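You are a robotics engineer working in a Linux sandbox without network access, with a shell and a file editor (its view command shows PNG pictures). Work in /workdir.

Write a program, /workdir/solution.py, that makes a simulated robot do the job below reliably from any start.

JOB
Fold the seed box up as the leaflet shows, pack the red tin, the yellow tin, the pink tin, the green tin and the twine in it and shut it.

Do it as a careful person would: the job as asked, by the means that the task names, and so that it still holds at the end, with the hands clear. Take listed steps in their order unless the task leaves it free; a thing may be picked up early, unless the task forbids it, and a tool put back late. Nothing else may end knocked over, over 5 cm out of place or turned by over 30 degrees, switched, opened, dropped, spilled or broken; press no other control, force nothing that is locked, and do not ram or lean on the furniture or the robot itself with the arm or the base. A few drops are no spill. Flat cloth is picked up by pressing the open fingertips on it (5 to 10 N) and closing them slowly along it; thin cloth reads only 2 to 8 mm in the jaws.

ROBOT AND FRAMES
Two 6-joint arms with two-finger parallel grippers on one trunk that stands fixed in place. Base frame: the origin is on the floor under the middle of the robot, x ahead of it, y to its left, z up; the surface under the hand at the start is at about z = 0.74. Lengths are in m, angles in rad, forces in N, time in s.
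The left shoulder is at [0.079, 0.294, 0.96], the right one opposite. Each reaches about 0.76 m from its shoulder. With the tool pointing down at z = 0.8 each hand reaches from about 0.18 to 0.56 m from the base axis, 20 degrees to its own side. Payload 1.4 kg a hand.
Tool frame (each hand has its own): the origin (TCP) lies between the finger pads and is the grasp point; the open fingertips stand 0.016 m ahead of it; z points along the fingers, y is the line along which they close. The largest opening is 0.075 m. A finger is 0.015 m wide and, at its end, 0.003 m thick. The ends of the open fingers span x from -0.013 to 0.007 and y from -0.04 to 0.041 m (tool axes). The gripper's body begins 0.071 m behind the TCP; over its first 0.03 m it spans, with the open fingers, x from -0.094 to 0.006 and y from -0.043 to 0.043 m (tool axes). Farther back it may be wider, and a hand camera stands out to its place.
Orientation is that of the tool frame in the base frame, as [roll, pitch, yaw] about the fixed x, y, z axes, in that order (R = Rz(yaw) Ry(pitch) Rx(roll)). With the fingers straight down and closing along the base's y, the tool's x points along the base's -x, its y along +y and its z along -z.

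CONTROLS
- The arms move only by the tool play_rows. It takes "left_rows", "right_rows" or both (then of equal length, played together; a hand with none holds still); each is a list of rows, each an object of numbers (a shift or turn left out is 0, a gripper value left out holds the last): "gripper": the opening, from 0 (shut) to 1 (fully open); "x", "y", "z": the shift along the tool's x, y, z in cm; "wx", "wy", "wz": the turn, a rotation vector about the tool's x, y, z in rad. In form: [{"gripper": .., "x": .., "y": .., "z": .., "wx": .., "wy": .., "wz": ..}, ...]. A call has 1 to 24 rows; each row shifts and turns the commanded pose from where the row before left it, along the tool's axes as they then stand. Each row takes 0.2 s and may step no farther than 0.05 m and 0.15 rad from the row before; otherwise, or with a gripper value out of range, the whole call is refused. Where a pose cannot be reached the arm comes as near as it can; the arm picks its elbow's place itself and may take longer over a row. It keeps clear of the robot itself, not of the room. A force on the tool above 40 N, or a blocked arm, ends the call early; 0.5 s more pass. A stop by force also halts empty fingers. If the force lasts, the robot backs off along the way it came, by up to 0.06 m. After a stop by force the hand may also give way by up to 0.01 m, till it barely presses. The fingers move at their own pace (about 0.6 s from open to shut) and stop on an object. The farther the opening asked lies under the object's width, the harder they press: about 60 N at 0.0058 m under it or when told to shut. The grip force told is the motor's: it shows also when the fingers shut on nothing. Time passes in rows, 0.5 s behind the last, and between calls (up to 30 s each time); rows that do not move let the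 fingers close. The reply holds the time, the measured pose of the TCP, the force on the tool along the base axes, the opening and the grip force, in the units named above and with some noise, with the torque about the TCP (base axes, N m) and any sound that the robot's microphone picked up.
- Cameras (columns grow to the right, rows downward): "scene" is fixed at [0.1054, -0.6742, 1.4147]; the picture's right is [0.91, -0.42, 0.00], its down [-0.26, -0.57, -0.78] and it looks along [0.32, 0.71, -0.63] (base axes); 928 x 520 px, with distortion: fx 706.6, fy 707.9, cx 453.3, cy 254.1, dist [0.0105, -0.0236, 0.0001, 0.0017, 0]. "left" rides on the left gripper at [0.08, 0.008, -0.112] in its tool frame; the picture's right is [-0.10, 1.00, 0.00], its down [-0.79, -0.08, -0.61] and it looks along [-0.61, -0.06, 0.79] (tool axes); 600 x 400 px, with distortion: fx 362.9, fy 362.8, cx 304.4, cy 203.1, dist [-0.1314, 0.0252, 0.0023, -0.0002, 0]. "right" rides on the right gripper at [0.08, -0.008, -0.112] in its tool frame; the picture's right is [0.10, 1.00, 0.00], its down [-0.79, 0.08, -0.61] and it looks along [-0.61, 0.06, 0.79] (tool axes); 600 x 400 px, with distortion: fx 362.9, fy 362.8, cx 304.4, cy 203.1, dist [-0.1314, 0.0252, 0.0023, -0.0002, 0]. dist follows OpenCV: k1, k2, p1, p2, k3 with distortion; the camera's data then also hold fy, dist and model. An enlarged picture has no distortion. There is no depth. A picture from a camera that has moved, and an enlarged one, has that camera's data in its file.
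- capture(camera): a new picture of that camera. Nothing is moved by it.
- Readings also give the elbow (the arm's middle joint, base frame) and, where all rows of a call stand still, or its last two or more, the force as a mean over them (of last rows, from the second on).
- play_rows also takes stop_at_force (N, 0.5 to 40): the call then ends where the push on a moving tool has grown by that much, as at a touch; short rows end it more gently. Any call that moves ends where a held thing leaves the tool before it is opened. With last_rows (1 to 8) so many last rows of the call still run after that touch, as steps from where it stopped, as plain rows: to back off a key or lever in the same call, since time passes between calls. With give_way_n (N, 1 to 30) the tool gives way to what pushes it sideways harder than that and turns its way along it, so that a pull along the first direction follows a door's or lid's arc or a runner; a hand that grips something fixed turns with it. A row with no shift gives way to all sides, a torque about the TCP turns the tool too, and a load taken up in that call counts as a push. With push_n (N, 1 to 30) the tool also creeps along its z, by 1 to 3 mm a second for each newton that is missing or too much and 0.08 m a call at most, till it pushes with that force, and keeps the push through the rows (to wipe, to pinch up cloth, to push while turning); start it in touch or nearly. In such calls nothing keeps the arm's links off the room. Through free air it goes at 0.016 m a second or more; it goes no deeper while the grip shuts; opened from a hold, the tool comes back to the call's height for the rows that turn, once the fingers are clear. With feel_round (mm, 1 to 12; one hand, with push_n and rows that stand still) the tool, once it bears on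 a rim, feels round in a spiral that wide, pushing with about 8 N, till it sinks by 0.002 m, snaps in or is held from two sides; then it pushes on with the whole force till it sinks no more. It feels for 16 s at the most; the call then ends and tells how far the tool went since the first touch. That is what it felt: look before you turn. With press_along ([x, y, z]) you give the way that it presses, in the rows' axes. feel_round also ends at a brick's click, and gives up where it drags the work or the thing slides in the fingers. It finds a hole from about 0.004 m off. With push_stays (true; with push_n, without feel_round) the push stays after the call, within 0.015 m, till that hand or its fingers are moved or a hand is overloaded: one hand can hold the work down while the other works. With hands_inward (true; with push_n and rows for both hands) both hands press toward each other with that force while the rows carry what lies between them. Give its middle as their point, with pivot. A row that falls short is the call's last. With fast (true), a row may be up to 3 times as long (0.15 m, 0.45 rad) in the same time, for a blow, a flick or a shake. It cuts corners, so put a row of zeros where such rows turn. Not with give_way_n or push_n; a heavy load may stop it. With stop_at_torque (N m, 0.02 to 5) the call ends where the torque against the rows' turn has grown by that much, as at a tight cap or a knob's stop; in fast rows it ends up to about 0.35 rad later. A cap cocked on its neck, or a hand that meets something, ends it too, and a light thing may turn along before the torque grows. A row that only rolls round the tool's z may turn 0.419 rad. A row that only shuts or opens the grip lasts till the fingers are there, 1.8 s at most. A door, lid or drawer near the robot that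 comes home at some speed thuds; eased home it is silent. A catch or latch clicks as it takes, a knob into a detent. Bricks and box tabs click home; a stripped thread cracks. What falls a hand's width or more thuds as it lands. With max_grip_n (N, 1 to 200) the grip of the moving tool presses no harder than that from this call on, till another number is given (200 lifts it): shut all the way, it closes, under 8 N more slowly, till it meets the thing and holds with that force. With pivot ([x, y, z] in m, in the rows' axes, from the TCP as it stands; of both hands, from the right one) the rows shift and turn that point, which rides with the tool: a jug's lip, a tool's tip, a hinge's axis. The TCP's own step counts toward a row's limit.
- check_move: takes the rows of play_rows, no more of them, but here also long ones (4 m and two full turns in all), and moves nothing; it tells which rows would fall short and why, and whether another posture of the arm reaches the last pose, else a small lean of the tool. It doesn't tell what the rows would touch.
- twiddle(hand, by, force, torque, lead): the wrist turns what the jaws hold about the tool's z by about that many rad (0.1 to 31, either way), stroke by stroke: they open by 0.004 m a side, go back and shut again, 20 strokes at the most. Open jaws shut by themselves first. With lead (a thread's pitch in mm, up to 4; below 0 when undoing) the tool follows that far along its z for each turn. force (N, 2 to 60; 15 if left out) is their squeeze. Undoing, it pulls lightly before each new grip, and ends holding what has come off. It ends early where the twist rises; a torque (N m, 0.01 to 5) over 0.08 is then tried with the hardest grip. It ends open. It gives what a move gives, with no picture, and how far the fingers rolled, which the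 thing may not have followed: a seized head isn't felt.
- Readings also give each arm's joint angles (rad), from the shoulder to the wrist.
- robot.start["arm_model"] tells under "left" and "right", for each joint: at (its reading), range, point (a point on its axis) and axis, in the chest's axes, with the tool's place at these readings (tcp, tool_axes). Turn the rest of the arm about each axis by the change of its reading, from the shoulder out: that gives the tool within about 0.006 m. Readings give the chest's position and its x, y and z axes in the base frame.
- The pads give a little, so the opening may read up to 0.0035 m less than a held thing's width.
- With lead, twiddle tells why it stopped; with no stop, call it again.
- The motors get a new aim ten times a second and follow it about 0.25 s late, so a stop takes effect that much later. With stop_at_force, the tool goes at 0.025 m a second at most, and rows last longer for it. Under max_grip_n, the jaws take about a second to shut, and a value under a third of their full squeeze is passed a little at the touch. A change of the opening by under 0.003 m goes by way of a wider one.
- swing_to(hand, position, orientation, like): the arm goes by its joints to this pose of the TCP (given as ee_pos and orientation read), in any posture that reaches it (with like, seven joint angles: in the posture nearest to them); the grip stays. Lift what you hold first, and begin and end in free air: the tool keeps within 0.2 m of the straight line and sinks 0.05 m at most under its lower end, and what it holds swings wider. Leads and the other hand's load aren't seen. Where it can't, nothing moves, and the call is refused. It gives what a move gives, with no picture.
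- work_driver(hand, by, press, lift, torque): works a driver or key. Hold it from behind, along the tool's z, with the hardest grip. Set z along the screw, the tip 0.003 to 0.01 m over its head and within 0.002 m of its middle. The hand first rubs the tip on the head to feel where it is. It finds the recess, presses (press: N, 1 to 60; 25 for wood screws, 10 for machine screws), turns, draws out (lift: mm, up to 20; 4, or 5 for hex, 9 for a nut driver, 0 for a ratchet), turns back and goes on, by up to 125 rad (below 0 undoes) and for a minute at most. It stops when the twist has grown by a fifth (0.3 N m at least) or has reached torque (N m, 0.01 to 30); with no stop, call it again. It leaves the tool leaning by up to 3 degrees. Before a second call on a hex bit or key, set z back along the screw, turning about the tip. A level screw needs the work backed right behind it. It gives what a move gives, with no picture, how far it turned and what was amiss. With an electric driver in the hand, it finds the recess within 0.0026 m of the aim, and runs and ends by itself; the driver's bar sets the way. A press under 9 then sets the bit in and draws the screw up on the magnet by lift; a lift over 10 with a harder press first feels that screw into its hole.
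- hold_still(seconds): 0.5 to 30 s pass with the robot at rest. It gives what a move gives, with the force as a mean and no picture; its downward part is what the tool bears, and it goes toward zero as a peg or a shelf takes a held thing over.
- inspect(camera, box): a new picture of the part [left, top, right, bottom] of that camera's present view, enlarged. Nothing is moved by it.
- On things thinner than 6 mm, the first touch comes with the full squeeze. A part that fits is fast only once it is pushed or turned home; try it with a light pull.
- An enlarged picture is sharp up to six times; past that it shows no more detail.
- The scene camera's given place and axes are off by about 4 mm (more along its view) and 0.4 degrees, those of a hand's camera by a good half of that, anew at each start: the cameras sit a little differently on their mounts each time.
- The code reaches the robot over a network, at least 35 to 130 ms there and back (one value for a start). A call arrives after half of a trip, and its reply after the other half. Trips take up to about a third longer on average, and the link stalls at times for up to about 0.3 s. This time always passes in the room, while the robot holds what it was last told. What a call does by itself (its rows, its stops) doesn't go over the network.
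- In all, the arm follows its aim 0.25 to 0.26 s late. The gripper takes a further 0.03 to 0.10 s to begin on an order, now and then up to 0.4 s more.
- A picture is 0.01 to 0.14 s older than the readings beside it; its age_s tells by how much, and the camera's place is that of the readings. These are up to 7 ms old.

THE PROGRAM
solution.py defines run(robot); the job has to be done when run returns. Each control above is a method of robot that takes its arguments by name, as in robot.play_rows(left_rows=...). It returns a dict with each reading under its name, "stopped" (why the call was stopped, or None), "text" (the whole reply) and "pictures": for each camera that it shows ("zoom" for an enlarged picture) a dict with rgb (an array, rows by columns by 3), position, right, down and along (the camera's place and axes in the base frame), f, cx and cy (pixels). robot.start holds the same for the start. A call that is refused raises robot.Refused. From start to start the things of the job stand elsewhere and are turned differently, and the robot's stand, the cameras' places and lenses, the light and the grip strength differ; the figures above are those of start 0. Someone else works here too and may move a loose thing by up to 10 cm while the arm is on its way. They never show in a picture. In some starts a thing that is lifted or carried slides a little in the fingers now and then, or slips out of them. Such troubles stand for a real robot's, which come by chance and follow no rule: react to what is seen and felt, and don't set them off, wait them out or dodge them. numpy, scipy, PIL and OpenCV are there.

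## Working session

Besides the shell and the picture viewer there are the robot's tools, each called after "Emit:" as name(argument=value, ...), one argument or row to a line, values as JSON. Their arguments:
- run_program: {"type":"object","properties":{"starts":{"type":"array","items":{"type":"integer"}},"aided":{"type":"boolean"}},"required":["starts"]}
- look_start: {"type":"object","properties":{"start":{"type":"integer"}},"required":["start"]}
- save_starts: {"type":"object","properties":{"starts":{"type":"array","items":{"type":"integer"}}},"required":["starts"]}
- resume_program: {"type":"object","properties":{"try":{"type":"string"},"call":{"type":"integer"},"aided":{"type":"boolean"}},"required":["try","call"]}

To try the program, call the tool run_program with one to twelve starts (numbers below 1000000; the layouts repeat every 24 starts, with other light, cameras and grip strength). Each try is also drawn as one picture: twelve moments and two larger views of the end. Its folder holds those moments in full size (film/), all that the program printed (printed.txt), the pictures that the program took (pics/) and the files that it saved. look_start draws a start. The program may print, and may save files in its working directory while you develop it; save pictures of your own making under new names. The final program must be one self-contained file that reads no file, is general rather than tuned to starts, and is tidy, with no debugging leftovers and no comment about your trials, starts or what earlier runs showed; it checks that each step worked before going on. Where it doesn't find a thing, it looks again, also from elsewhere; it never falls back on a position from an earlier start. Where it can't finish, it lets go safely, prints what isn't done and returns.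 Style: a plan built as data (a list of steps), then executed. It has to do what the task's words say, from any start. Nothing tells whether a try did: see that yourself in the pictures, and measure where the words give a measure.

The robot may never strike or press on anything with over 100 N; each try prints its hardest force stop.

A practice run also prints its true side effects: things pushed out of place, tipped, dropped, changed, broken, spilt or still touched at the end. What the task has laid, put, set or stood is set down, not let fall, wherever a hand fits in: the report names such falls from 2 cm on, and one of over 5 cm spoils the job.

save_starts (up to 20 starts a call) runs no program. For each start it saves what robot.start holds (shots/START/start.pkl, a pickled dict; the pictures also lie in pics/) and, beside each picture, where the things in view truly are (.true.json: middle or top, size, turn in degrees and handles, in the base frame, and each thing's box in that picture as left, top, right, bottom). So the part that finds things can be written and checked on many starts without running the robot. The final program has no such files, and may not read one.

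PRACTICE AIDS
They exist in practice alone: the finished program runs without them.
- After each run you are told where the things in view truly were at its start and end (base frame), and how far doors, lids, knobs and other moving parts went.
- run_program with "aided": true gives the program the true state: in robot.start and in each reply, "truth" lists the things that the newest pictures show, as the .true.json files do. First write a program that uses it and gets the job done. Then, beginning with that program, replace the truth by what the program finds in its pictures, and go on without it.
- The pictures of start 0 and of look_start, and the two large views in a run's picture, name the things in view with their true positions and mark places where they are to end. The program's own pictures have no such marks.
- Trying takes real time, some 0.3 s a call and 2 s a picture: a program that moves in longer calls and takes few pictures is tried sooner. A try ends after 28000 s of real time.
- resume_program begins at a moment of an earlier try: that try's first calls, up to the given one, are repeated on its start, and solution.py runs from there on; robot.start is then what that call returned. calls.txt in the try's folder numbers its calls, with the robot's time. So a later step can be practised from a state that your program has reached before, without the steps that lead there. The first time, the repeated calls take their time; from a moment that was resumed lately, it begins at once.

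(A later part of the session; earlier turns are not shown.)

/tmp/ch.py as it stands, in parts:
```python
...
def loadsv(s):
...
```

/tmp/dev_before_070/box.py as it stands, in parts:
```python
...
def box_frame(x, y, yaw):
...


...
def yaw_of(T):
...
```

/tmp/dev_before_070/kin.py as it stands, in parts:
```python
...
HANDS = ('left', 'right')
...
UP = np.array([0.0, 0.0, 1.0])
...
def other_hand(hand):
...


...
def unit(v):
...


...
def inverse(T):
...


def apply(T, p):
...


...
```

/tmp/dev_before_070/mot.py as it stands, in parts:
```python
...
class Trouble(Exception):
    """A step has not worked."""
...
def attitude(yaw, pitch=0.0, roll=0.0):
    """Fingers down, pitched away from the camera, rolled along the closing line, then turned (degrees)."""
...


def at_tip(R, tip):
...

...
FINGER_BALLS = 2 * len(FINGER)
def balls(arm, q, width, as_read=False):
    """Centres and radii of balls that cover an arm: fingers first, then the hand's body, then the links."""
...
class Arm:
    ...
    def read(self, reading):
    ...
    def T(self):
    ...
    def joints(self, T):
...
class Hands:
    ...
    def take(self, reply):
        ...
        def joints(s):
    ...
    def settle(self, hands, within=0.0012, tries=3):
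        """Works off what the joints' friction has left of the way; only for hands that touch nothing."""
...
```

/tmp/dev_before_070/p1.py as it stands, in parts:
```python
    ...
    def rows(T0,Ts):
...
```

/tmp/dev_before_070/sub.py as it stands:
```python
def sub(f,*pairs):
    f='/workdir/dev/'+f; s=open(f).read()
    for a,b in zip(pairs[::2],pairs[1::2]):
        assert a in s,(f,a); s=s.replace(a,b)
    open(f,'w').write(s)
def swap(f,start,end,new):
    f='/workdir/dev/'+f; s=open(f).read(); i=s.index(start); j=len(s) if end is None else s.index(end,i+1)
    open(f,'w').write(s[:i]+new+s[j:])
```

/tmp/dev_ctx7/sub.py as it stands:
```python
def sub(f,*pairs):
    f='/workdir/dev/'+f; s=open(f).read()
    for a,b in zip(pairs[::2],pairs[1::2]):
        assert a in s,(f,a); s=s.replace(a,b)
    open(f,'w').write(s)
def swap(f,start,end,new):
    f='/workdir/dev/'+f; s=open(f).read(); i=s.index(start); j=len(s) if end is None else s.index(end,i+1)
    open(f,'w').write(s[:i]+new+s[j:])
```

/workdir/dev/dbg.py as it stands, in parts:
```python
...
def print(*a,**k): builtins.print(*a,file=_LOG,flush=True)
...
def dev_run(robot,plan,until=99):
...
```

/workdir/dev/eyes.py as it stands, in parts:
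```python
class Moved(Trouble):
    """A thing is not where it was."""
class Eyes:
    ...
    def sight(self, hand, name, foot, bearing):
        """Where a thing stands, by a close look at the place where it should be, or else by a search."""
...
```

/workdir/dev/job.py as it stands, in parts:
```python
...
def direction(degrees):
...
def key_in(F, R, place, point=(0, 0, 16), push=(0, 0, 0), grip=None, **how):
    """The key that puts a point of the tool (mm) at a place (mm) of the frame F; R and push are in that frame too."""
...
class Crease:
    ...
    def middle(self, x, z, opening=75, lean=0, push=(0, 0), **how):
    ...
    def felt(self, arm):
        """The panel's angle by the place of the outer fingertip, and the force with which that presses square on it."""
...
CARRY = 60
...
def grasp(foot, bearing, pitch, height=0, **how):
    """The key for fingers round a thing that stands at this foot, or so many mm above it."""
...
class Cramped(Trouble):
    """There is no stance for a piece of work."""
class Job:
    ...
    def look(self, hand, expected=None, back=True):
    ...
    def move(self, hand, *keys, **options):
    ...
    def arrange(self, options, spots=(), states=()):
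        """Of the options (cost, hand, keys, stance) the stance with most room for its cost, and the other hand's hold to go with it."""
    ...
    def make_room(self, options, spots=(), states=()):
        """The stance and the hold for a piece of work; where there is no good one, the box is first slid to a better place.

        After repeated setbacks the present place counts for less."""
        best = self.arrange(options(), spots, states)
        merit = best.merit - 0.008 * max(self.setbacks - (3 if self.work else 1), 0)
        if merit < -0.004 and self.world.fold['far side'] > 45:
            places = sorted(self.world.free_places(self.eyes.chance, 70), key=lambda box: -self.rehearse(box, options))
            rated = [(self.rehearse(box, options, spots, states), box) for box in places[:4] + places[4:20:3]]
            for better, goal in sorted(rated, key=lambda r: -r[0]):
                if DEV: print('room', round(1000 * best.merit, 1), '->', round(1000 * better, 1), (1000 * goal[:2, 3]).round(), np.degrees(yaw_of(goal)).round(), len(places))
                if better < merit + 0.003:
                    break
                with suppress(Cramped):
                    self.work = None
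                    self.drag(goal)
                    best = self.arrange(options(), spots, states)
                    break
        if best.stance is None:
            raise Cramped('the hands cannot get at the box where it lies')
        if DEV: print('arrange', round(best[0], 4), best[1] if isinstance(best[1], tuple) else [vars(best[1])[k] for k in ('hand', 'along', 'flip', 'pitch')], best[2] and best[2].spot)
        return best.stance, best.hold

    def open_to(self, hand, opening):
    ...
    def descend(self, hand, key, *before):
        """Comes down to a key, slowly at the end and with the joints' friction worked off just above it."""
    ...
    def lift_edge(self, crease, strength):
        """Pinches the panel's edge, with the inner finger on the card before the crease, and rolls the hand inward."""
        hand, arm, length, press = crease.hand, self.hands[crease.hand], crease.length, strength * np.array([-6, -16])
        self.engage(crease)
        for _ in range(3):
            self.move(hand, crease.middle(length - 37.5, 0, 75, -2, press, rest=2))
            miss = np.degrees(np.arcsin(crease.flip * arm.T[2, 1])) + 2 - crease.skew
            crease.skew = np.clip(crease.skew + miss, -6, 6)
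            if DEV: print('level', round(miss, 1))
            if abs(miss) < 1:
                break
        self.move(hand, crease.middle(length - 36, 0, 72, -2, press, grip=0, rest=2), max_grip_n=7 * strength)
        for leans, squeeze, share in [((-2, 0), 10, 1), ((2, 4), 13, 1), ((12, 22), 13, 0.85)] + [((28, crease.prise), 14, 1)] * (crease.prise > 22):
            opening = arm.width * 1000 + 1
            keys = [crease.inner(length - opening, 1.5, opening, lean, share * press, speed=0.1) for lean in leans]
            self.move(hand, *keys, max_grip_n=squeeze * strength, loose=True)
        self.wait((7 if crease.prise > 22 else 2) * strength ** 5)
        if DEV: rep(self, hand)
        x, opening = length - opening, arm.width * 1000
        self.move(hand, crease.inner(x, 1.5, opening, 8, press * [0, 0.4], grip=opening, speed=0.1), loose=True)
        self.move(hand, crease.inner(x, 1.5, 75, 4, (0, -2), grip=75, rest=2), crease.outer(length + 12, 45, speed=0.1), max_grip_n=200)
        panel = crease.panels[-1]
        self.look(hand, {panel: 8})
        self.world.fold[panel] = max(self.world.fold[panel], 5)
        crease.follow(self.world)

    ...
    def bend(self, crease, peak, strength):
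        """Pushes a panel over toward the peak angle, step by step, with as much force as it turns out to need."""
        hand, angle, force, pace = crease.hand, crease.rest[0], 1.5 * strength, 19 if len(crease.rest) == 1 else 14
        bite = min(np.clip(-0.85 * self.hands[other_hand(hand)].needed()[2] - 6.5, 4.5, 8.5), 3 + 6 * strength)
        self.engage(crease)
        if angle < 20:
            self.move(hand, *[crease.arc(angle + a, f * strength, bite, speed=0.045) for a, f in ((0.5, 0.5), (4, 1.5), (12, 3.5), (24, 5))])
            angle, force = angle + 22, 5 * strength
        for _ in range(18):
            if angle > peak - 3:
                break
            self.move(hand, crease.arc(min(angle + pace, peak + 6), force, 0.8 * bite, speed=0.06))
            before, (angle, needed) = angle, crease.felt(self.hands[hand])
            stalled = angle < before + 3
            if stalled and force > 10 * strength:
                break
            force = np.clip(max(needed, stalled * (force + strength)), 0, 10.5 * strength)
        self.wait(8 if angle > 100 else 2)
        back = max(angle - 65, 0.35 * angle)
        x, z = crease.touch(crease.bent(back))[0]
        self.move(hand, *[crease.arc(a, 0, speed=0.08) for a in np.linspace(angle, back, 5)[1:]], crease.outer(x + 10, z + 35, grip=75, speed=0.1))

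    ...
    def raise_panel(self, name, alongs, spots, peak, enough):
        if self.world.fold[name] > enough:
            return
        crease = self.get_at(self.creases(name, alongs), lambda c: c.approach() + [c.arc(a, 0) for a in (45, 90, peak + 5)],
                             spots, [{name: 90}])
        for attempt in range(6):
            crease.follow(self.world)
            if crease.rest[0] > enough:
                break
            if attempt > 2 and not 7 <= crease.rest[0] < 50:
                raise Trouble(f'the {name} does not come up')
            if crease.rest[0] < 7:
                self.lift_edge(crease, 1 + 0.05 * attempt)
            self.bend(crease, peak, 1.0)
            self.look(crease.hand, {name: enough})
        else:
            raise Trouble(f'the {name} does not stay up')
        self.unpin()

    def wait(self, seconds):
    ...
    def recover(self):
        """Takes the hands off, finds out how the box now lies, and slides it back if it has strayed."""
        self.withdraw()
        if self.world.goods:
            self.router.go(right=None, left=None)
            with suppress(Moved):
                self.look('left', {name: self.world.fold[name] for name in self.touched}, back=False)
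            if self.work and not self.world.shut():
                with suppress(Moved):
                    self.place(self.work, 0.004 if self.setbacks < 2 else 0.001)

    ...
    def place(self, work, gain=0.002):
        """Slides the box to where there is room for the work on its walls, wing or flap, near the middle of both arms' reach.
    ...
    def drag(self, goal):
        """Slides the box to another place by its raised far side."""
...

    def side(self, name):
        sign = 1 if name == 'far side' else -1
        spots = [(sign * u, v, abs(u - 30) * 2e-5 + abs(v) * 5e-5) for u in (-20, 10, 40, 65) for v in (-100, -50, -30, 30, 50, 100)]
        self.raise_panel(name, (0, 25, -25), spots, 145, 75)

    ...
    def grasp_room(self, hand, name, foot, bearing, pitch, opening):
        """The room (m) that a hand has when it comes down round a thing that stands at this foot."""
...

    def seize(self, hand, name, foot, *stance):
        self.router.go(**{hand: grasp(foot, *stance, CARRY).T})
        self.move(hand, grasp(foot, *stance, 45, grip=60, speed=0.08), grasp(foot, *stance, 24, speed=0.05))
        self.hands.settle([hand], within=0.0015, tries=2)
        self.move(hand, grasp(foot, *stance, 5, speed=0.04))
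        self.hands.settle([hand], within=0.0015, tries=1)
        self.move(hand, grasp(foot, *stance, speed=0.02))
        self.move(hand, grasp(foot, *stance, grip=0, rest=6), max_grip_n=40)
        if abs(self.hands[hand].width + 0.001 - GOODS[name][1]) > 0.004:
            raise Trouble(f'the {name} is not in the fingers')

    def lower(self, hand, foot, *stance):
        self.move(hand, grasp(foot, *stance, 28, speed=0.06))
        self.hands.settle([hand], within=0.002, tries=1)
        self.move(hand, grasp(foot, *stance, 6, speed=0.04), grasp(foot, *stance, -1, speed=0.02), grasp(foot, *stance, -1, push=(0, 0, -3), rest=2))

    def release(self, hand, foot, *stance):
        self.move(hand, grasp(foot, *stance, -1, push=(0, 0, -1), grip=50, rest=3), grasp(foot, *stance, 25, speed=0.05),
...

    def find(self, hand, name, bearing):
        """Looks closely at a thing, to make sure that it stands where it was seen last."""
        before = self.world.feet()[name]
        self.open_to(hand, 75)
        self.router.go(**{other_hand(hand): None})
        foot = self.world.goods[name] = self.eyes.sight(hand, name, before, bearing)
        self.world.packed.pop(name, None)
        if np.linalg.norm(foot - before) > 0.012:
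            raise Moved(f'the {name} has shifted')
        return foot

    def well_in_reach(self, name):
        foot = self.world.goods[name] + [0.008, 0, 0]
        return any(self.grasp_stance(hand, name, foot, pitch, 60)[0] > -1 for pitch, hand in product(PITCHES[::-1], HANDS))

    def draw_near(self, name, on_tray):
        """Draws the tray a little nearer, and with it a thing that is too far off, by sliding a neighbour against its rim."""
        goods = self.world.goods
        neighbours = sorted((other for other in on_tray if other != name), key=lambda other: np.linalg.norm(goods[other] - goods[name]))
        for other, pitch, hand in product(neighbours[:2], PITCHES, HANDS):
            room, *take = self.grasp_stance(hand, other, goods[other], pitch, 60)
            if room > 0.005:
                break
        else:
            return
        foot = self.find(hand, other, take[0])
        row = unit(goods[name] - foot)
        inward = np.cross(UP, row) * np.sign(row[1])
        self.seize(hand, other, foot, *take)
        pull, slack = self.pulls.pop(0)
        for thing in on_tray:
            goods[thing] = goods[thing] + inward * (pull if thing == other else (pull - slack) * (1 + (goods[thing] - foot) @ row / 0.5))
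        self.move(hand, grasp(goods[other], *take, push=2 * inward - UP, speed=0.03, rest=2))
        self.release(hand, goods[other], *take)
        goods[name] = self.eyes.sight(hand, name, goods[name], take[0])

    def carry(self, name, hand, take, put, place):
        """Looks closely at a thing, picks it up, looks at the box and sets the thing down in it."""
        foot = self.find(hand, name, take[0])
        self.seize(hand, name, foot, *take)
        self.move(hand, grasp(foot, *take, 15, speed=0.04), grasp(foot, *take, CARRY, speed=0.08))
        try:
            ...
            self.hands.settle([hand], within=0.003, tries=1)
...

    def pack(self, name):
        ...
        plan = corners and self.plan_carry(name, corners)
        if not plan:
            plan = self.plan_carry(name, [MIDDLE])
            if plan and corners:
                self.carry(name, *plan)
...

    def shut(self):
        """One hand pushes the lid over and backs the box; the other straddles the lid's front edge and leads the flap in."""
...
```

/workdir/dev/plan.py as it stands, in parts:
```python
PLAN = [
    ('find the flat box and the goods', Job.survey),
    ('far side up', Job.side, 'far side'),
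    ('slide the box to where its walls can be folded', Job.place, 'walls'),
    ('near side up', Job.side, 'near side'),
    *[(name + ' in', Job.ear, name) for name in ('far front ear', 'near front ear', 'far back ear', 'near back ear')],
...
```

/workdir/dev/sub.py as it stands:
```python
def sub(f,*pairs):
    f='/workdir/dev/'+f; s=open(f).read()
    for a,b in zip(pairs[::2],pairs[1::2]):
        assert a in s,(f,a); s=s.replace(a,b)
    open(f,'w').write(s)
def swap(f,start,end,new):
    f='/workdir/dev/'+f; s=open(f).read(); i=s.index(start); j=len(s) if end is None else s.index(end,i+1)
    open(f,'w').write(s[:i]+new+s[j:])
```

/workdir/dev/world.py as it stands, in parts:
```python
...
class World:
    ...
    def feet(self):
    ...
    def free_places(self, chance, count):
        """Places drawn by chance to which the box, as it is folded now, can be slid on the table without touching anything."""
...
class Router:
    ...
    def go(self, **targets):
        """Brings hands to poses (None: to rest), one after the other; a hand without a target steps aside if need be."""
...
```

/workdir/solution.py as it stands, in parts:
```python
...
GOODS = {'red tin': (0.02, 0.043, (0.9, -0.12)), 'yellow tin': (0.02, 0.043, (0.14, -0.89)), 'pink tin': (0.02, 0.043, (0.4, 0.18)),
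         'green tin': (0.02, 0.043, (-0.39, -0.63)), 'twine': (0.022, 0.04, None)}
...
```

```bash
cd /workdir; awk '/^== 12/,/^== 13/' runs/070_start15/log.txt | grep -v "^  view" | tail -n +52 | cut -c1-100 | head -56; python3 - <<'E'
import glob,re,collections,numpy as np
W=collections.defaultdict(list); rows=[]
for f in sorted(glob.glob('/workdir/runs/06[2-7]_start*/log.txt')+glob.glob('/workdir/runs/070_start*/log.txt')):
    st=None
    for l in open(f):
        m=re.match(r'carry (\w+).* (left|right) \[ *(-?\d+)\. +(\d+)\.\]',l)
        if m: st=dict(n=m[1],b=int(m[3]),p=int(m[4]),err=None)
        m=re.match(r'good v\d+ .* \[ *(-?\d+)\. +(-?\d+)\.\] \|',l)
        if m and st and st['err'] is None: st['err']=np.array([int(m[1]),int(m[2])])
        m=re.match(r'\[\d+\] \w \S+ \S+ \S+ e (\S+) (\S+) (\S+) w([\d.]+)/(\d+)',l)
        if m and st and st['err'] is not None and int(m[5])>20:
            d=np.array([np.cos(np.radians(st['b'])),np.sin(np.radians(st['b']))])
            W[st['n']=='twine'].append(float(m[4])); rows.append((st['p'],st['err']@d,np.array([float(m[1]),float(m[2])])@d,float(m[3]),float(m[4])+3*(st['n']=='twine'))); st=None
for k,v in W.items(): print(k,sorted(collections.Counter(np.round(np.array(v)*2)/2).items()).__repr__().replace('np.float64',''))
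R=np.array(rows)
for p in np.unique(R[:,0]): r=R[R[:,0]==p]; print(p,len(r),r[:,1:4].mean(0).round(1),r[:,1:4].std(0).round(1))
print(R[R[:,4]<40.2].round(1))
E
```

```text
[833] L 98 -201 -2 e 1 -1 -2 w74.7/0 n -5 0 -12 | 
level 0.3
[836] L 106 -201 -4 e 7 -1 -4 w44.2/4 n -6 1 -11 | 
[836] L 88 -199 -3 e -1 1 -4 w36.7/8 n -5 0 -13 | 
[838] L 92 -199 -3 e -5 1 -4 w35.9/12 n -4 0 -12 | FW=5
[841] L 78 -199 -7 e -20 1 -8 w0.0/42 n -1 0 -10 | FW=0
[844] L 78 -199 -7 e -20 1 -8 w0.0/42 n -1 0 -10 | 
[845] L 99 -200 -1 e 1 0 -2 w0.0/43 n 0 0 -6 | 
[848] L 144 -199 37 e -2 1 -8 w74.6/0 n 0 0 2 | 
look v80 err 1 1 0 | 
[858] L 142 -200 0 e -2 0 2 w74.5/0 n 0 0 -1 | 
[860] L 128 -201 -3 e -6 -1 -1 w75.0/3 n -6 0 -5 | box 378 178 3
[861] L 85 -203 2 e -45 -3 -13 w74.5/0 n -2 1 1 | FW=2
[862] L 79 -200 13 e -43 0 -12 w74.5/0 n 0 0 1 | 
[863] L 61 -199 27 e -5 1 -2 w74.5/0 n 1 0 -0 | 
[864] L 52 -199 11 e -4 1 -1 w74.5/0 n 0 0 -0 | 
[875] L 91 -198 73 e -2 2 -3 w74.5/0 n 0 0 1 | 
look v82 err 2 1 0 | 
TROUBLE [<2055 in wing>, <1802 in raise_panel>] the far wing does not come up | 
look v84 err -0 1 0 | 
place [375. 170.] 0.0 room 28 gain 1.2
arrange -0.0012 ['left', -200, 1, 30] [40, -255]
look v86 err 2 1 0 | 
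[922] R 43 -261 -3 e 3 -6 -4 w0.0/44 n 3 1 -16 | 
[926] L 141 -199 -0 e -2 1 1 w74.4/0 n 1 0 -1 | 
[928] L 128 -200 -4 e -7 0 -2 w75.1/2 n -6 0 -5 | 
[929] L 90 -198 -4 e -7 2 -4 w74.6/2 n -4 0 -12 | 
level -1.0
[931] L 96 -198 -4 e -2 2 -4 w61.2/8 n -5 0 -11 | 
[932] L 69 -197 -3 e -4 3 -5 w56.1/9 n -5 0 -13 | FW=3
[933] L 72 -197 -3 e -6 3 -4 w54.2/8 n -4 0 -12 | FW=8
[935] L 68 -197 -5 e -11 3 -6 w35.8/0 n -2 0 -10 | FW=3
[937] L 54 -196 -10 e -25 4 -12 w0.1/0 n -1 0 -10 | 
[938] L 83 -197 -1 e 4 3 -2 w0.1/0 n -1 0 -5 | 
[940] L 141 -197 33 e -5 3 -12 w75.0/0 n 0 1 3 | 
look v88 err 1 1 0 | 
[948] L 142 -199 -0 e -1 1 1 w74.9/0 n 0 0 -1 | 
[950] L 130 -201 -3 e -4 -1 -2 w75.0/0 n -6 0 -4 | 
[952] L 127 -200 9 e -3 0 -6 w75.0/0 n -9 1 3 | box 376 177 3 FW=18
[952] L 124 -200 20 e 2 0 -5 w75.0/1 n -7 1 4 | FW=33
[953] L 114 -200 30 e -1 0 -2 w75.0/0 n -7 0 3 | FW=50
[954] L 76 -199 31 e -25 1 -6 w75.0/0 n -5 0 -1 | FW=110
[956] L 56 -198 16 e -9 2 -11 w75.0/0 n -3 1 -1 | FW=153
[957] L 55 -199 6 e 0 1 1 w74.9/0 n 0 0 -3 | FW=172
[967] L 89 -198 70 e -2 2 -5 w75.0/0 n 0 0 1 | FW=103
look v90 err 1 1 1 FW:107/103 | 
-- call 576 t 974 cpu 25
== 13 slide the box to where its flap can be folded
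False [((2.0), 3), ((2.5), 2), ((38.5), 1), ((40.0), 6), ((40.5), 53), ((41.0), 138)]
True [((0.0), 1), ((37.5), 1), ((38.0), 2), ((38.5), 35), ((39.0), 8)]
12.0 16 [1.9 0.6 1.1] [1.9 1.9 2. ]
20.0 41 [1.7 1.1 1.6] [1.8 1.3 2.5]
28.0 60 [2.2 1.  1.2] [2.1 1.2 2.3]
36.0 59 [3.4 1.7 1.2] [2.9 1.5 2. ]
44.0 63 [2.9 2.  2. ] [3.4 1.6 2.4]
52.0 11 [3.4 2.4 3.5] [1.6 2.  3.2]
[[44.   5.6  1.7  4.  40. ]
 [44.   5.   4.1  5.  39.9]
 [44.   6.1 -0.8 -1.   2.2]
 [36.  13.9  4.4  5.  40. ]
 [52.   7.2 -2.8 -3.   2.3]
 [44.  -9.4 -0.5 -3.   2.2]
 [36.   3.9 -0.6 -2.   2.2]
 [36.  -0.3  0.7  4.   3. ]
 [20.  -0.6  0.9  2.  39.9]
 [36.   8.7  3.7  6.  38.4]
 [44.   3.9  1.3 -2.   2.6]]
```

```bash
cd /workdir; cat > /tmp/le.py <<'E'
import glob,re,collections,numpy as np,sys
rows=[]
P=re.compile(r'\[\d+\] (\w) (\S+) (\S+) (\S+) e (\S+) (\S+) (\S+) w([\d.]+)/(\d+) n (\S+) (\S+) (\S+) \|(.*)')
NM={1:'FS',3:'NS',8:'front',10:'NW',12:'FW',14:'flap'}
for f in sorted(sum([glob.glob(f'/workdir/runs/{g}_start*/log.txt') for g in sys.argv[1:]],[])):
    L=[l for l in open(f) if not l.startswith(('RESUMED','  view'))]; k=None; i=0
    while i<len(L):
        l=L[i]
        if l.startswith('=='): k=int(l.split()[1])
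        if l.startswith('arrange'): arr=re.sub(r"[\[\]',]|eft|ight",'',l[l.find('['):l.find(']')])
        if l.startswith('level'):
            lv=[]; j=i
            while True:
                lv.append(float(L[j].split()[1]))
                if L[j+2].startswith('level'): j+=2
                else: break
            b=P.match(L[j-1]); seq=[]
            for m in map(P.match,L[j+1:j+9]):
                if not m: break
                seq.append(m)
            if len(seq)>=3:
                ax,sg={1:(2,1),12:(2,1),3:(2,-1),10:(2,-1),8:(3,1),14:(3,-1)}[k]
                a=re.findall(NM[k]+r'=(-?\d+)',''.join(m[13] for m in seq))
                rows.append(dict(f=f[14:-8],k=k,arr=arr,lv=lv,n=b[12],w=[round(float(m[8])) for m in seq[:4]],d=sg*(float(seq[0][ax])-float(b[ax])),a=int(a[-1]) if a else 0,top=max(map(int,a)) if a else 0))
            i=j
        i+=1
print(len(rows))
for k in NM:
    r=[x for x in rows if x['k']==k]
    if r: print(k,len(r),'fail',sum(x['a']<4 for x in r),'w3',np.percentile([x['w'][2] for x in r],[10,25,50,75]),'levelsum',np.percentile([sum(x['lv']) for x in r],[5,25,50,75,95]).round(1))
for x in sorted(rows,key=lambda x:x['k']):
    if x['k']!=8 and (x['a']<4 or x['w'][2]<52): print(x['f'],x['k'],x['arr'],x['lv'],x['n'],x['w'],x['d'],x['top'],x['a'])
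E
python3 /tmp/le.py '06[2-7]' 070
```

```text
Traceback (most recent call last):
  File "/tmp/le.py", line 22, in <module>
    ax,sg={1:(2,1),12:(2,1),3:(2,-1),10:(2,-1),8:(3,1),14:(3,-1)}[k]
          ~~~~~~~~~~~~~~~~~~~~~~~~~~~~~~~~~~~~~~~~~~~~~~~~~~~~~~~^^^
KeyError: 13
```

```bash
cd /workdir; sed -i "s/if l.startswith('=='): k=int(l.split()\[1\])/if l.startswith('=='): k=int(l.split()[1]); k+=k==13/" /tmp/le.py; python3 /tmp/le.py '06[2-7]' 070
```

```text
349
1 70 fail 10 w3 [48.9 56.  61.  64. ] levelsum [-2.6 -1.4 -0.6 -0.4 -0.1]
3 53 fail 1 w3 [56. 62. 65. 68.] levelsum [-1.8 -0.9 -0.6 -0.3  0.1]
8 87 fail 86 w3 [59.6 64.  66.  69. ] levelsum [-1.  -0.6 -0.4 -0.1  0.2]
10 51 fail 3 w3 [63.  65.  67.  68.5] levelsum [-1.4 -0.3  0.1  0.2  0.5]
12 62 fail 15 w3 [51.3  59.   63.   65.75] levelsum [-1.9 -0.9 -0.6 -0.3  0.1]
14 26 fail 3 w3 [61.5 66.  67.  69. ] levelsum [-0.8 -0.6 -0.4 -0.3  0.2]
062_start7 1 r -25 -1 30 [-0.3] -12 [72, 62, 62, 43] 0.0 6 3
062_start8 1 l 25 1 30 [-1.2, -0.4] -15 [59, 49, 48, 47] 6.0 27 7
062_start9 1 l 25 -1 0 [-1.6, -0.9] -15 [51, 45, 43, 43] 8.0 21 4
062_start9 1 l 25 -1 -15 [-1.0, -1.2, -0.5] -17 [60, 50, 50, 48] 5.0 26 5
063_start35 1 r -25 -1 0 [-0.3] -16 [69, 62, 62, 44] 0.0 4 1
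064_start33 1 l 25 1 0 [-2.0, -1.1, -1.1] -15 [60, 49, 48, 47] 7.0 20 4
065_start33 1 l 25 1 0 [-1.6, -0.9] -14 [61, 52, 51, 47] 7.0 22 5
066_start25 1 l 25 -1 0 [-0.0] -15 [66, 63, 63, 39] -3.0 7 0
067_start52 1 l 25 -1 0 [0.3] -15 [66, 66, 65, 41] -4.0 8 0
067_start52 1 l 25 -1 0 [-0.5] -16 [70, 57, 43, 0] 1.0 4 0
067_start52 1 l 25 -1 0 [-1.4, -1.3, -1.2] -19 [60, 45, 42, 23] 6.0 2 0
067_start52 1 l 25 -1 0 [-0.7] -20 [51, 38, 36, 15] 10.0 2 0
067_start52 1 l 25 1 0 [-6.6, -5.9, -5.9] -19 [46, 29, 12, 0] 10.0 0 0
067_start58 1 l 25 -1 0 [0.2] -15 [66, 65, 65, 0] -5.0 8 0
070_start15 1 l 25 -1 -15 [-1.1, -0.3] -14 [62, 56, 49, 46] 3.0 23 6
070_start17 1 l 25 1 0 [-0.2] -16 [66, 64, 63, 44] -2.0 7 3
063_start28 3 l 25 -1 0 [-1.8, -0.6] -16 [50, 45, 45, 44] 11.0 21 4
064_start28 3 l 25 -1 0 [-1.4, -0.7] -15 [62, 52, 50, 49] 6.0 22 4
067_start53 3 r -25 1 0 [-0.3] -16 [72, 66, 46, 13] -0.0 0 0
064_start25 10 r -230 1 30 [0.1] -16 [73, 68, 64, 29] -1.0 1 1
064_start31 10 r -215 -1 -15 [0.8] -19 [64, 63, 63, 41] -1.0 9 1
067_start50 10 r -215 -1 -15 [-0.1] -19 [70, 68, 67, 63] 1.0 0 0
062_start3 12 r -230 1 0 [-0.1] -16 [67, 67, 67, 40] 0.0 9 3
062_start4 12 r -230 -1 30 [-0.1] -13 [69, 69, 68, 50] -1.0 10 3
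066_start27 12 r -230 1 -30 [-0.7] -15 [67, 64, 64, 49] 1.0 8 0
066_start33 12 r -230 -1 30 [0.0] -12 [70, 61, 61, 34] -2.0 5 0
066_start35 12 r -230 1 0 [-1.8, -0.8] -16 [61, 52, 51, 34] 7.0 7 7
067_start50 12 r -230 1 0 [-0.1] -15 [68, 61, 61, 42] -3.0 9 0
067_start53 12 r -230 1 0 [-0.1] -15 [66, 66, 66, 52] -2.0 10 3
067_start56 12 l -200 1 30 [-1.1, -0.7] -12 [54, 48, 47, 30] 6.0 4 2
067_start57 12 r -230 -1 30 [0.0] -10 [64, 60, 57, 42] -3.0 8 0
067_start58 12 r -215 1 -30 [-1.2, -0.7] -12 [61, 55, 54, 39] 7.0 5 0
067_start58 12 r -215 1 -30 [-1.4, -0.7] -13 [45, 36, 35, 16] 12.0 2 0
067_start58 12 r -230 1 -30 [-1.4, -0.1] -12 [62, 55, 54, 25] 3.0 6 1
067_start58 12 r -230 1 -30 [-0.6] -12 [63, 52, 48, 40] 4.0 24 8
070_start15 12 l -200 1 30 [-1.4, -1.2, -1.0] -12 [45, 37, 37, 14] 14.0 3 0
070_start15 12 l -200 1 30 [-0.9] -13 [62, 48, 47, 24] 5.0 2 2
070_start15 12 l -200 1 30 [0.3] -12 [44, 37, 36, 0] 8.0 5 0
070_start15 12 l -200 1 30 [-1.0] -12 [61, 56, 54, 36] 6.0 8 3
064_start27 14 r -25 -1 15 [0.3] -16 [70, 67, 46, 17] 1.0 0 0
064_start27 14 r -25 -1 15 [-0.3] -17 [73, 68, 60, 29] 1.0 12 2
070_start13 14 r -25 -1 0 [-0.3] -18 [72, 67, 67, 47] -1.0 6 0
```

```bash
cd /workdir; cat > /tmp/le2.py <<'E'
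exec(open('/tmp/le.py').read().split('print(len(rows))')[0])
prev=None
for x in rows:
    key=(x['f'],x['k'],x['arr']); x['skew']=sum(x['lv'])+(prev['skew'] if prev and prev['key']==key else 0); x['key']=key; x['again']=bool(prev and prev['key']==key); prev=x
for lo,hi in ((-20,-2.5),(-2.5,-1.5),(-1.5,-1),(-1,-.7),(-.7,-.4),(-.4,-.1),(-.1,.2),(.2,9)):
    r=[x for x in rows if lo<=x['skew']<hi and x['k']!=8]
    print(lo,hi,len(r),'slid',sum(x['d']>=3 for x in r),'fail',sum(x['a']<4 for x in r),'w3',np.median([x['w'][2] for x in r]),'d',np.mean([x['d'] for x in r]).round(1),'a',np.median([x['a'] for x in r]))
for x in rows:
    if len(x['lv'])>1 and x['w'][2]>=52: print(x['f'],x['k'],x['arr'],x['lv'],x['n'],x['w'],x['d'],x['top'],x['a'])
E
python3 /tmp/le2.py '06[2-7]' 070
```

```text
-20 -2.5 12 slid 12 fail 8 w3 44.5 d 8.0 a 1.0
-2.5 -1.5 22 slid 22 fail 2 w3 53.5 d 6.3 a 6.0
-1.5 -1 16 slid 11 fail 1 w3 59.0 d 3.4 a 7.5
-1 -0.7 32 slid 15 fail 0 w3 62.5 d 2.3 a 9.0
-0.7 -0.4 58 slid 15 fail 1 w3 65.0 d 1.2 a 9.0
-0.4 -0.1 59 slid 5 fail 6 w3 66.0 d 0.0 a 9.0
-0.1 0.2 34 slid 0 fail 10 w3 66.0 d -1.2 a 10.0
0.2 9 29 slid 1 fail 4 w3 66.0 d -1.8 a 11.0
062_start0 1 l 0 -1 -30 [-1.5, -0.7] -16 [61, 56, 56, 47] 5.0 22 5
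062_start0 12 r -215 1 -30 [-1.0, 0.0] -14 [68, 64, 64, 56] -2.0 33 12
062_start1 3 r -25 1 30 [-1.0, 0.1] -15 [70, 68, 68, 64] 2.0 29 9
062_start1 10 r -230 1 30 [-1.5, -0.0] -17 [66, 63, 63, 60] 4.0 34 12
062_start10 1 l 0 -1 0 [-1.2, -0.7] -14 [59, 55, 55, 47] 7.0 24 6
062_start10 12 r -215 1 -30 [-1.0, 0.1] -13 [69, 66, 65, 52] 1.0 8 5
062_start11 3 l 25 -1 15 [-1.2, -0.1] -17 [62, 59, 58, 48] 6.0 24 7
062_start5 3 r -25 1 30 [-1.1, -0.1] -18 [68, 64, 64, 62] 4.0 28 9
062_start8 1 l 25 1 30 [-1.3, -0.4] -14 [64, 57, 52, 46] 4.0 22 5
062_start8 3 l 25 -1 15 [-1.0, 0.0] -17 [65, 61, 60, 55] 5.0 27 8
062_start8 12 r -215 1 -30 [-1.1, -0.3] -13 [70, 67, 66, 49] 2.0 9 5
063_start24 1 l 25 -1 -15 [-1.0, -0.4] -15 [64, 59, 59, 53] 4.0 26 8
063_start27 1 l 25 1 0 [-1.1, -0.4] -15 [64, 60, 60, 58] 2.0 26 7
063_start28 10 r -230 1 30 [-1.7, -0.1] -16 [60, 56, 55, 53] 7.0 28 9
063_start30 3 l 25 -1 0 [-1.3, -0.5] -17 [61, 56, 56, 47] 6.0 22 6
063_start33 1 l 25 -1 0 [-1.4, -0.6] -14 [61, 53, 53, 46] 6.0 22 6
063_start34 1 l 0 -1 0 [-1.0, -0.6] -13 [62, 58, 58, 46] 4.0 24 7
063_start34 3 l 25 1 0 [-1.3, -0.5] -17 [57, 52, 52, 47] 8.0 23 6
065_start27 1 l 25 1 0 [-1.2, -0.4] -15 [64, 60, 60, 50] 3.0 24 9
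066_start25 10 r -230 1 30 [-1.4, -0.2] -17 [62, 59, 59, 56] 6.0 31 12
066_start31 12 r -230 1 -30 [-1.0, -0.3] -14 [70, 67, 66, 60] 2.0 35 13
066_start33 1 l 25 1 0 [-1.0, -0.4] -14 [62, 53, 52, 46] 3.0 23 8
066_start33 10 r -230 1 30 [-1.3, 0.1] -16 [71, 69, 69, 57] 2.0 35 11
066_start35 3 l 25 -1 0 [-1.1, -0.2] -16 [62, 59, 59, 47] 6.0 20 7
067_start48 1 l 25 -1 -15 [-1.0, -0.3] -14 [64, 58, 58, 44] 3.0 5 5
067_start54 3 l 25 -1 0 [-1.0, -0.3] -17 [66, 62, 62, 56] 4.0 27 10
067_start55 8 l 0 1 15 [-1.3, -0.4] -16 [62, 57, 57, 50] 6.0 0 0
067_start57 3 l 25 1 0 [-1.3, -0.3] -19 [62, 59, 58, 47] 6.0 24 8
067_start58 12 r -215 1 -30 [-1.2, -0.7] -12 [61, 55, 54, 39] 7.0 5 0
067_start58 12 r -230 1 -30 [-1.4, -0.1] -12 [62, 55, 54, 25] 3.0 6 1
067_start59 12 r -230 1 0 [-1.0, -0.4] -16 [63, 59, 59, 46] 4.0 7 7
070_start13 1 l 0 -1 0 [-1.6, -0.9] -13 [58, 53, 53, 47] 8.0 22 6
070_start13 3 l 25 -1 0 [-1.2, -0.4] -16 [60, 56, 56, 47] 7.0 23 7
070_start14 3 l 25 1 0 [-1.1, -0.7] -17 [59, 53, 53, 47] 8.0 23 6
070_start14 8 l 0 1 15 [-1.2, -0.2] -15 [65, 59, 59, 51] 4.0 0 0
```

```bash
cd /workdir; grep -c "other arm" runs/06[2-7]_start*/log.txt runs/068_start*/printed.txt runs/070_start*/log.txt | grep -v ":0"; grep -h "TROUBLE" runs/06[4-7]_start*/log.txt runs/070_start*/log.txt | sed -E 's/<[0-9]+ in //g; s/row [0-9]+//g; s/\|.*//; s/[0-9.]+ (N|m|rad)//g; s/(red|yellow|pink|green) tin|twine/G/' | cut -c9-120 | sort | uniq -c | sort -rn | head -40; python3 - <<'E'
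exec(open('/tmp/ch.py').read().split("if __name__=='__main__':\n  for s")[0])
for f in sorted(glob.glob('/workdir/dev/sv/*')):
    s=f[-6:-4]; J=loadsv(s); T=at_tip(attitude(0),[.38,.05,.8]); d=[]
    for h in HANDS:
        a=J.hands[h]; q=a.joints(T)[0]; d.append((balls(a,q,0,True)[0]-balls(a,q,0)[0])[FINGER_BALLS:-11].mean(0))
    print(s,(1000*(d[0]-d[1])).round(),end='; ')
E
```

```text
runs/070_start13/log.txt:3
     11 [shut>, swing_lid>, look>] the box has shifted 
      8 [side>, raise_panel>, look>] the box has shifted 
      6 [pack>, carry>] the G has shifted 
      5 [pack>, carry>, find>] the G has shifted 
      5 [front>] the front wall does not lift 
      5 [ear>, arrange>] the hands cannot get at the box where it lies 
      4 [side>, raise_panel>, get_at>] the hands cannot get at the box where it lies 
      4 [shut>, swing_lid>, move>] stopped in  (left hand): the held thing left the tool; the commanded pose is now the 
      4 [shut>, arrange>] the hands cannot get at the box where it lies 
      4 [roll>, seat>, move>] stopped in  (left hand): the force on the tool passed its limit at  (the readings are from
      3 [wing>, raise_panel>] the far wing does not come up 
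      3 [wing>, raise_panel>, lift_edge>] stopped in  (right hand): the force on the tool passed its limit at  (the read
      3 [wing>, raise_panel>, lift_edge>] stopped in  (right hand): the arm was blocked (hand on something outside); the
      3 [shut>, look>, look>] the box has shifted 
      3 [recover>, look>, look>] the box does not look as expected 
      3 [front>, get_at>, pin>] stopped in  (right hand): the arm was blocked (hand on something outside); the commanded
      2 [wing>, raise_panel>, look>] the box has shifted 
      2 [shut>, swing_lid>] the lid has sprung back 
      2 [pack>, carry>, seize>] a pose is out of the left arm's reach 
      2 [pack>, carry>, accept>] the box has shifted 
      1 [wing>, raise_panel>, lift_edge>] stopped in  (left hand): the force on the tool passed its limit at  (the readi
      1 [wing>, raise_panel>, bend>] stopped in  (right hand): the arm was blocked (hand on something outside); the comm
      1 [side>, raise_panel>] the far side does not come up 
      1 [side>, raise_panel>, lift_edge>] the box has shifted 
      1 [side>, raise_panel>, lift_edge>] stopped in  (right hand): the arm was blocked (hand on something outside); the
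      1 [side>, raise_panel>, lift_edge>] stopped in  (left hand): the force on the tool passed its limit at  (the readi
      1 [side>, raise_panel>, get_at>] a pose is out of the left arm's reach 
      1 [shut>] the lid does not stay shut 
      1 [shut>, swing_lid>, look>] the box does not look as expected 
      1 [shut>, look>, look>] no free way back to the work 
      1 [place>, drag>, look>] the box has shifted 
      1 [pack>, draw_near>, seize>] a pose is out of the right arm's reach 
      1 [pack>, carry>, set_down>] left hand out of reach, approached as far as the arm can:  (: the arm would meet the 
      1 [pack>, carry>, carry_over>] stopped in  (left hand): the held thing left the tool; the commanded pose is now th
      1 [flap>] the flap does not stay up 
      1 [ear>, pin>, move>] right hand out of reach, approached as far as the arm can:  (: the arm would meet the other 
      1 [ear>, make_room>, drag>] left hand out of reach, approached as far as the arm can:  (: the arm would meet the o
      1 [ear>, go>, travel>] left hand out of reach, approached as far as the arm can:  (: the arm would meet the other 
13 [-22.  -5.  -2.]; 14 [-1. -3. -0.]; 15 [  8. -15.  -2.]; 17 [ 3.  7. -3.]; 18 [ 4. -6. -6.]; 19 [  3. -12. -10.]; 20 [-10.  -5.   1.]; 21 [  5. -10.  -2.]; 48 [-9. -8.  5.]; 49 [-9.  6.  1.]; 50 [-2.  3.  0.]; 51 [-4. -6.  1.]; 52 [-1.  7. -2.]; 53 [-5.  2.  1.]; 54 [ 2. -5. -3.]; 55 [ 4. -3. -2.]; 56 [  5. -11.  -6.]; 57 [-11.  -1.  -3.]; 58 [  5. -13.  -7.]; 59 [-1.  2.  2.]; 
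```

```bash
cd /workdir; grep -c "in get_at>] the hands cannot\|in side.*cannot get" runs/06[2-7]_start*/log.txt | grep -v ":0"; echo; grep -c "in shut" runs/06[4-7]_start*/log.txt | grep -v ":0"; cat runs/068_start*/printed.txt | cut -c1-70 | sort | uniq -c | sort -rn | head -20
```

```text
runs/062_start3/log.txt:2
runs/062_start9/log.txt:3
runs/066_start27/log.txt:4

runs/064_start25/log.txt:5
runs/064_start27/log.txt:7
runs/064_start35/log.txt:10
runs/066_start31/log.txt:1
runs/066_start33/log.txt:1
runs/066_start35/log.txt:3
     12 near side up: the hands cannot get at the box where it lies
      9 near wing up: the hands cannot get at the box where it lies
      6 find the flat box and the goods: too few pictures show the flat box
      4 far wing up: the far wing does not come up
      4 The box is folded, packed and shut.
      2 near wing up: right hand out of reach, approached as far as the arm ca
      2 far wing up: stopped in row 4 (right hand): the arm was blocked (hand 
      2 far back ear in: the hands cannot get at the box where it lies
      2 Not done: near wing up; slide the box to where its far wing can be fol
      2 Not done: near side up; far front ear in; near front ear in; far back 
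      1 pack the green tin: the box has shifted
      1 near wing up: stopped in row 2 (right hand): the force on the tool pas
      1 near wing up: no free way back to the work
      1 near wing up: left hand out of reach, approached as far as the arm can
      1 inner wall rolled over the ears: stopped in row 2 (left hand): the for
      1 far wing up: stopped in row 4 (left hand): the arm was blocked (hand o
      1 far wing up: stopped in row 3 (left hand): the arm was blocked (hand o
      1 far wing up: stopped in row 2 (left hand): the arm was blocked; the co
      1 far side up: the box has shifted
      1 far side up: a pose is out of the left arm's reach
```

```bash
cd /workdir; awk '/^== 1 /,/^== 2 /' runs/066_start27/log.txt | grep -E "box [0-9]|TROUB|arrange|--" | cut -c1-150 | head -40; python3 - <<'E'
import glob,re
for f in sorted(glob.glob('/workdir/runs/06[6-7]_start*/log.txt')+glob.glob('/workdir/runs/070_start*/log.txt')):
    s=open(f).read(); s=s[:s.find('== 2 ')]; b=re.findall(r'box (\d+) (-?\d+) (-?\d+)',s)
    print(f[14:-8],*b[0],'->',*b[-1],s.count('TROUB'),end=' | ')
E
```

```text
arrange 0.0116 ['left', 25, 1, 0] [40, -100]
[138] L 79 24 -4 e -3 -1 -5 w52.5/5 n -5 0 -11 | box 304 -10 1 FS=27
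[140] L 81 25 -5 e -1 0 -6 w46.6/10 n -6 0 -11 | box 303 -10 1 FS=25
[160] L 122 35 9 e -19 10 -9 w74.9/1 n -7 -1 2 | box 291 -16 8 FS=21
[161] L 122 33 21 e -10 8 -10 w74.9/0 n -5 -1 4 | box 290 -16 8 tilt 4 back=4 FS=26 FBE=3 NBE=4
[162] L 98 33 38 e -11 8 -6 w74.9/0 n -5 -1 1 | box 290 -16 8 back=0 FS=66 FBE=1 NBE=1
TROUBLE [<1794 in side>, <1705 in raise_panel>, <1522 in look>] the box has shifted | 
[229] L 95 2 23 e -1 2 -7 w2.1/47 n 0 0 2 | box 291 -14 7 FS=89
[230] L 96 36 26 e -1 1 -4 w2.3/32 n 0 0 1 | box 287 19 7 tilt 1
[232] L 165 68 27 e -1 2 -3 w2.3/32 n 0 0 1 | box 351 69 1 tilt 1 back=-1
[235] L 110 -3 84 e 0 -3 -0 w40.4/0 n 0 0 0 | box 351 69 1 FS=73
arrange 0.0075 ['left', 25, 1, 0] [10, -100]
[258] R 11 -105 -1 e 1 -5 -3 w0.0/38 n 5 2 -19 | box 352 69 1 back=0
[265] L 95 29 35 e -1 4 -7 w74.9/0 n -2 -1 2 | box 352 69 1 tilt 2 back=2 FS=91
[266] L 83 29 32 e 2 4 -7 w74.9/0 n -3 -1 2 | box 352 69 1 tilt 1 FS=110 FBE=0
[267] L 76 29 28 e 7 4 -4 w74.9/0 n -3 -1 1 | box 352 69 1 back=0 FS=120
-- call 165 t 297 cpu 38
066_start25 329 241 -26 -> 318 240 -21 0 | 066_start27 305 -9 0 -> 352 69 1 1 | 066_start28 358 262 1 -> 357 263 2 0 | 066_start31 295 17 -24 -> 380 36 6 1 | 066_start33 298 263 -3 -> 289 262 1 0 | 066_start35 331 62 -30 -> 327 65 -33 0 | 067_start48 290 97 -7 -> 279 92 -2 0 | 067_start49 329 241 -26 -> 320 240 -22 0 | 067_start50 314 3 -29 -> 309 6 -32 0 | 067_start51 305 -9 0 -> 296 -12 5 0 | 067_start52 357 262 1 -> 255 231 26 4 | 067_start53 358 67 -8 -> 357 68 -7 0 | 067_start54 344 137 -23 -> 344 138 -23 0 | 067_start55 295 17 -24 -> 284 20 -30 0 | 067_start56 339 122 18 -> 386 94 1 1 | 067_start57 298 263 -3 -> 289 261 1 0 | 067_start58 392 126 -19 -> 394 126 -19 0 | 067_start59 331 62 -30 -> 326 66 -33 0 | 070_start13 393 112 -25 -> 394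 112 -25 0 | 070_start14 427 164 -30 -> 428 164 -31 0 | 070_start15 333 109 -4 -> 321 110 1 0 | 070_start17 276 63 9 -> 263 54 17 1 | 070_start19 335 67 13 -> 325 63 17 0 | 070_start20 307 61 -26 -> 303 63 -28 1 | 
```

```bash
cd /workdir; cat > /tmp/e6.py <<'E'
exec(open('/workdir/dev/sub.py').read())
swap('job.py',"        for _ in range(3):\n            self.move(hand, crease.middle(length - 37.5","        self.move(hand, crease.middle(length - 36",'''        crease.skew -= 0.6
        self.move(hand, crease.middle(length - 37.5, 0, 75, -2, press, rest=2))
        miss = np.degrees(np.arcsin(crease.flip * arm.T[2, 1])) + 2 - crease.skew
        crease.skew += np.clip(0.4 * miss, -1, 1)
        if DEV: print('level', round(miss, 1), round(crease.skew, 1))
''')
sub('job.py',"        self.wait((7 if crease.prise > 22 else 2) * strength ** 5)\n","        crease.skew += 1.6 * (opening < 56)\n        self.wait((7 if crease.prise > 22 else 2) * strength ** 5)\n",
'''and rolls the hand inward."""''','''and rolls the hand inward.

        From try to try the hand leans more on the outer finger, or on the inner one if that has slid."""''',
"""            before, (angle, needed) = angle, crease.felt(self.hands[hand])
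            stalled = angle < before + 3
""","""            angle, needed = crease.felt(self.hands[hand])
            stalled, farthest = angle < farthest + 3, max(farthest, angle)
""",
"        for _ in range(18):\n            if angle > peak - 3:","        farthest = angle\n        for _ in range(18):\n            if angle > peak - 3:",
"            self.bend(crease, peak, 1.0)\n","            self.bend(crease, peak + 15 * (crease.rest[0] > 55), 1.0)\n",
"if self.work and not self.world.shut():","if self.work and self.touched and not self.world.shut():",
)
swap('job.py','    def seize(self','    def lower(self','''    def seize(self, hand, name, foot, *stance):
        """Comes down round a thing and grips it; where the jaws' width tells that they are off its middle, it grips anew."""
        def key(back, height=0, **how):
            return grasp(foot - back / 1000 * np.r_[direction(stance[0]), 0], *stance, height, **how)
        self.router.go(**{hand: key(4, CARRY).T})
        self.move(hand, key(4, 45, grip=60, speed=0.08), key(4, 24, speed=0.05))
        self.hands.settle([hand], within=0.0015, tries=2)
        for back in (4, 10, -3):
            self.move(hand, key(back, 7, speed=0.04), key(back, 7, grip=50, rest=1))
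            self.hands.settle([hand], within=0.0015, tries=1)
            self.move(hand, key(back, speed=0.02), key(back, grip=0, rest=6), max_grip_n=40)
            if -0.0035 < self.hands[hand].width - GOODS[name][1] < 0.003:
                return
            self.open_to(hand, 54)
        raise Trouble(f'the {name} is not in the fingers')

''')
sub('job.py',"            self.move(hand, key(back, speed=0.02), key(back, grip=0, rest=6), max_grip_n=40)\n","            self.move(hand, key(back, speed=0.02))\n            self.move(hand, key(back, grip=0, rest=6), max_grip_n=40)\n")
swap('job.py','    def find(self','    def well_in_reach','''    def find(self, hand, name, *stance):
        """Looks closely at a thing, to make sure that it stands where it was seen last and can be taken in this stance."""
        before = self.world.feet()[name]
        self.open_to(hand, 75)
        self.router.go(**{other_hand(hand): None})
        foot = self.world.goods[name] = self.eyes.sight(hand, name, before, stance[0])
        self.world.packed.pop(name, None)
        if np.linalg.norm(foot - before) > 0.012 or self.grasp_room(hand, name, foot, *stance, 60) == -1:
            raise Moved(f'the {name} is not quite where it was seen before')
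        return foot

''')
sub('job.py',"self.find(hand, other, take[0])","self.find(hand, other, *take)","self.find(hand, name, take[0])","self.find(hand, name, *take)",
"""        if not plan:
            raise Trouble(f'the hands cannot bring""","""        if not plan:
            self.place('flap')
            raise Trouble(f'the hands cannot bring""",
"(1 + (goods[thing] - foot) @ row / 0.5)","(1 + (goods[thing] - foot) @ row / 0.3)",
"        if merit < -0.004 and self.world.fold['far side'] > 45:\n","        if merit < -0.004 and (best.stance is None or self.world.fold['far side'] > 45):\n",
"                    self.drag(goal)\n                    best","                    (self.drag if self.world.fold['far side'] > 45 else self.shove)(goal)\n                    best",
"    def side(self, name):",'''    def shove(self, goal):
        """Slides the box to another place while it is still flat, with both fingertips pressed on its floor."""
        def key(box, height, **how):
            return key_in(box, attitude(turn), (35, -35, 1.5 + height), **how)
        options = []
        for hand, turn in product(HANDS, range(-90, 91, 30)):
            options.append((0, hand, [key(box, height) for box in (self.world.box, goal) for height in (0, 60)], (hand, turn)))
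        stance = self.arrange(options).stance
        if stance is None:
            raise Cramped('the box cannot be slid to a better place')
        hand, turn = stance
        self.open_to(hand, 75)
        self.router.go(**{hand: key(self.world.box, 60).T, other_hand(hand): None})
        self.look(hand)
        start, way = self.world.box, -unit(apply(inverse(goal), self.world.box[:3, 3]))
        self.descend(hand, key(start, 0))
        self.move(hand, key(start, 0, push=-3 * UP, rest=1), key(start, 0, push=3 * way - 8 * UP, rest=1), key(goal, 0, push=3 * way - 8 * UP, speed=0.04, rest=2))
        self.world.box = goal
        self.move(hand, key(goal, 0, rest=1), key(goal, 60, speed=0.08))
        self.look(hand, back=False)

    def side(self, name):''')
E
python3 /tmp/e6.py; sed -i 's/lv.append(float(L\[j\].split()\[1\]))/lv.append(float(L[j].split()[-1]))/' /tmp/le.py; cat > dev/d7.py <<'E'
def shove_to(J,x,y,yaw): J.shove(box_frame(x,y,np.radians(yaw)))
def trial(J):
    b=J.world.box; P=J.world.free_places(J.eyes.chance,200); g=min(P,key=lambda p:np.linalg.norm(p[:2,3]-b[:2,3]-[0.04,0.03])+0.2*abs(yaw_of(p)-0.5*yaw_of(b)))
    print('goal',(1000*g[:2,3]).round(),np.degrees(yaw_of(g)).round())
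    with suppress(Moved): J.shove(g)
    print('got',(1000*J.world.box[:2,3]).round(),np.degrees(yaw_of(J.world.box)).round())
def run(robot): dev_run(robot,[PLAN[0],PLAN[1] if '52' in os.getcwd() else ('shove',trial),PLAN[1]],3)
E
dev/mk d7
```

```text
(no output)
```

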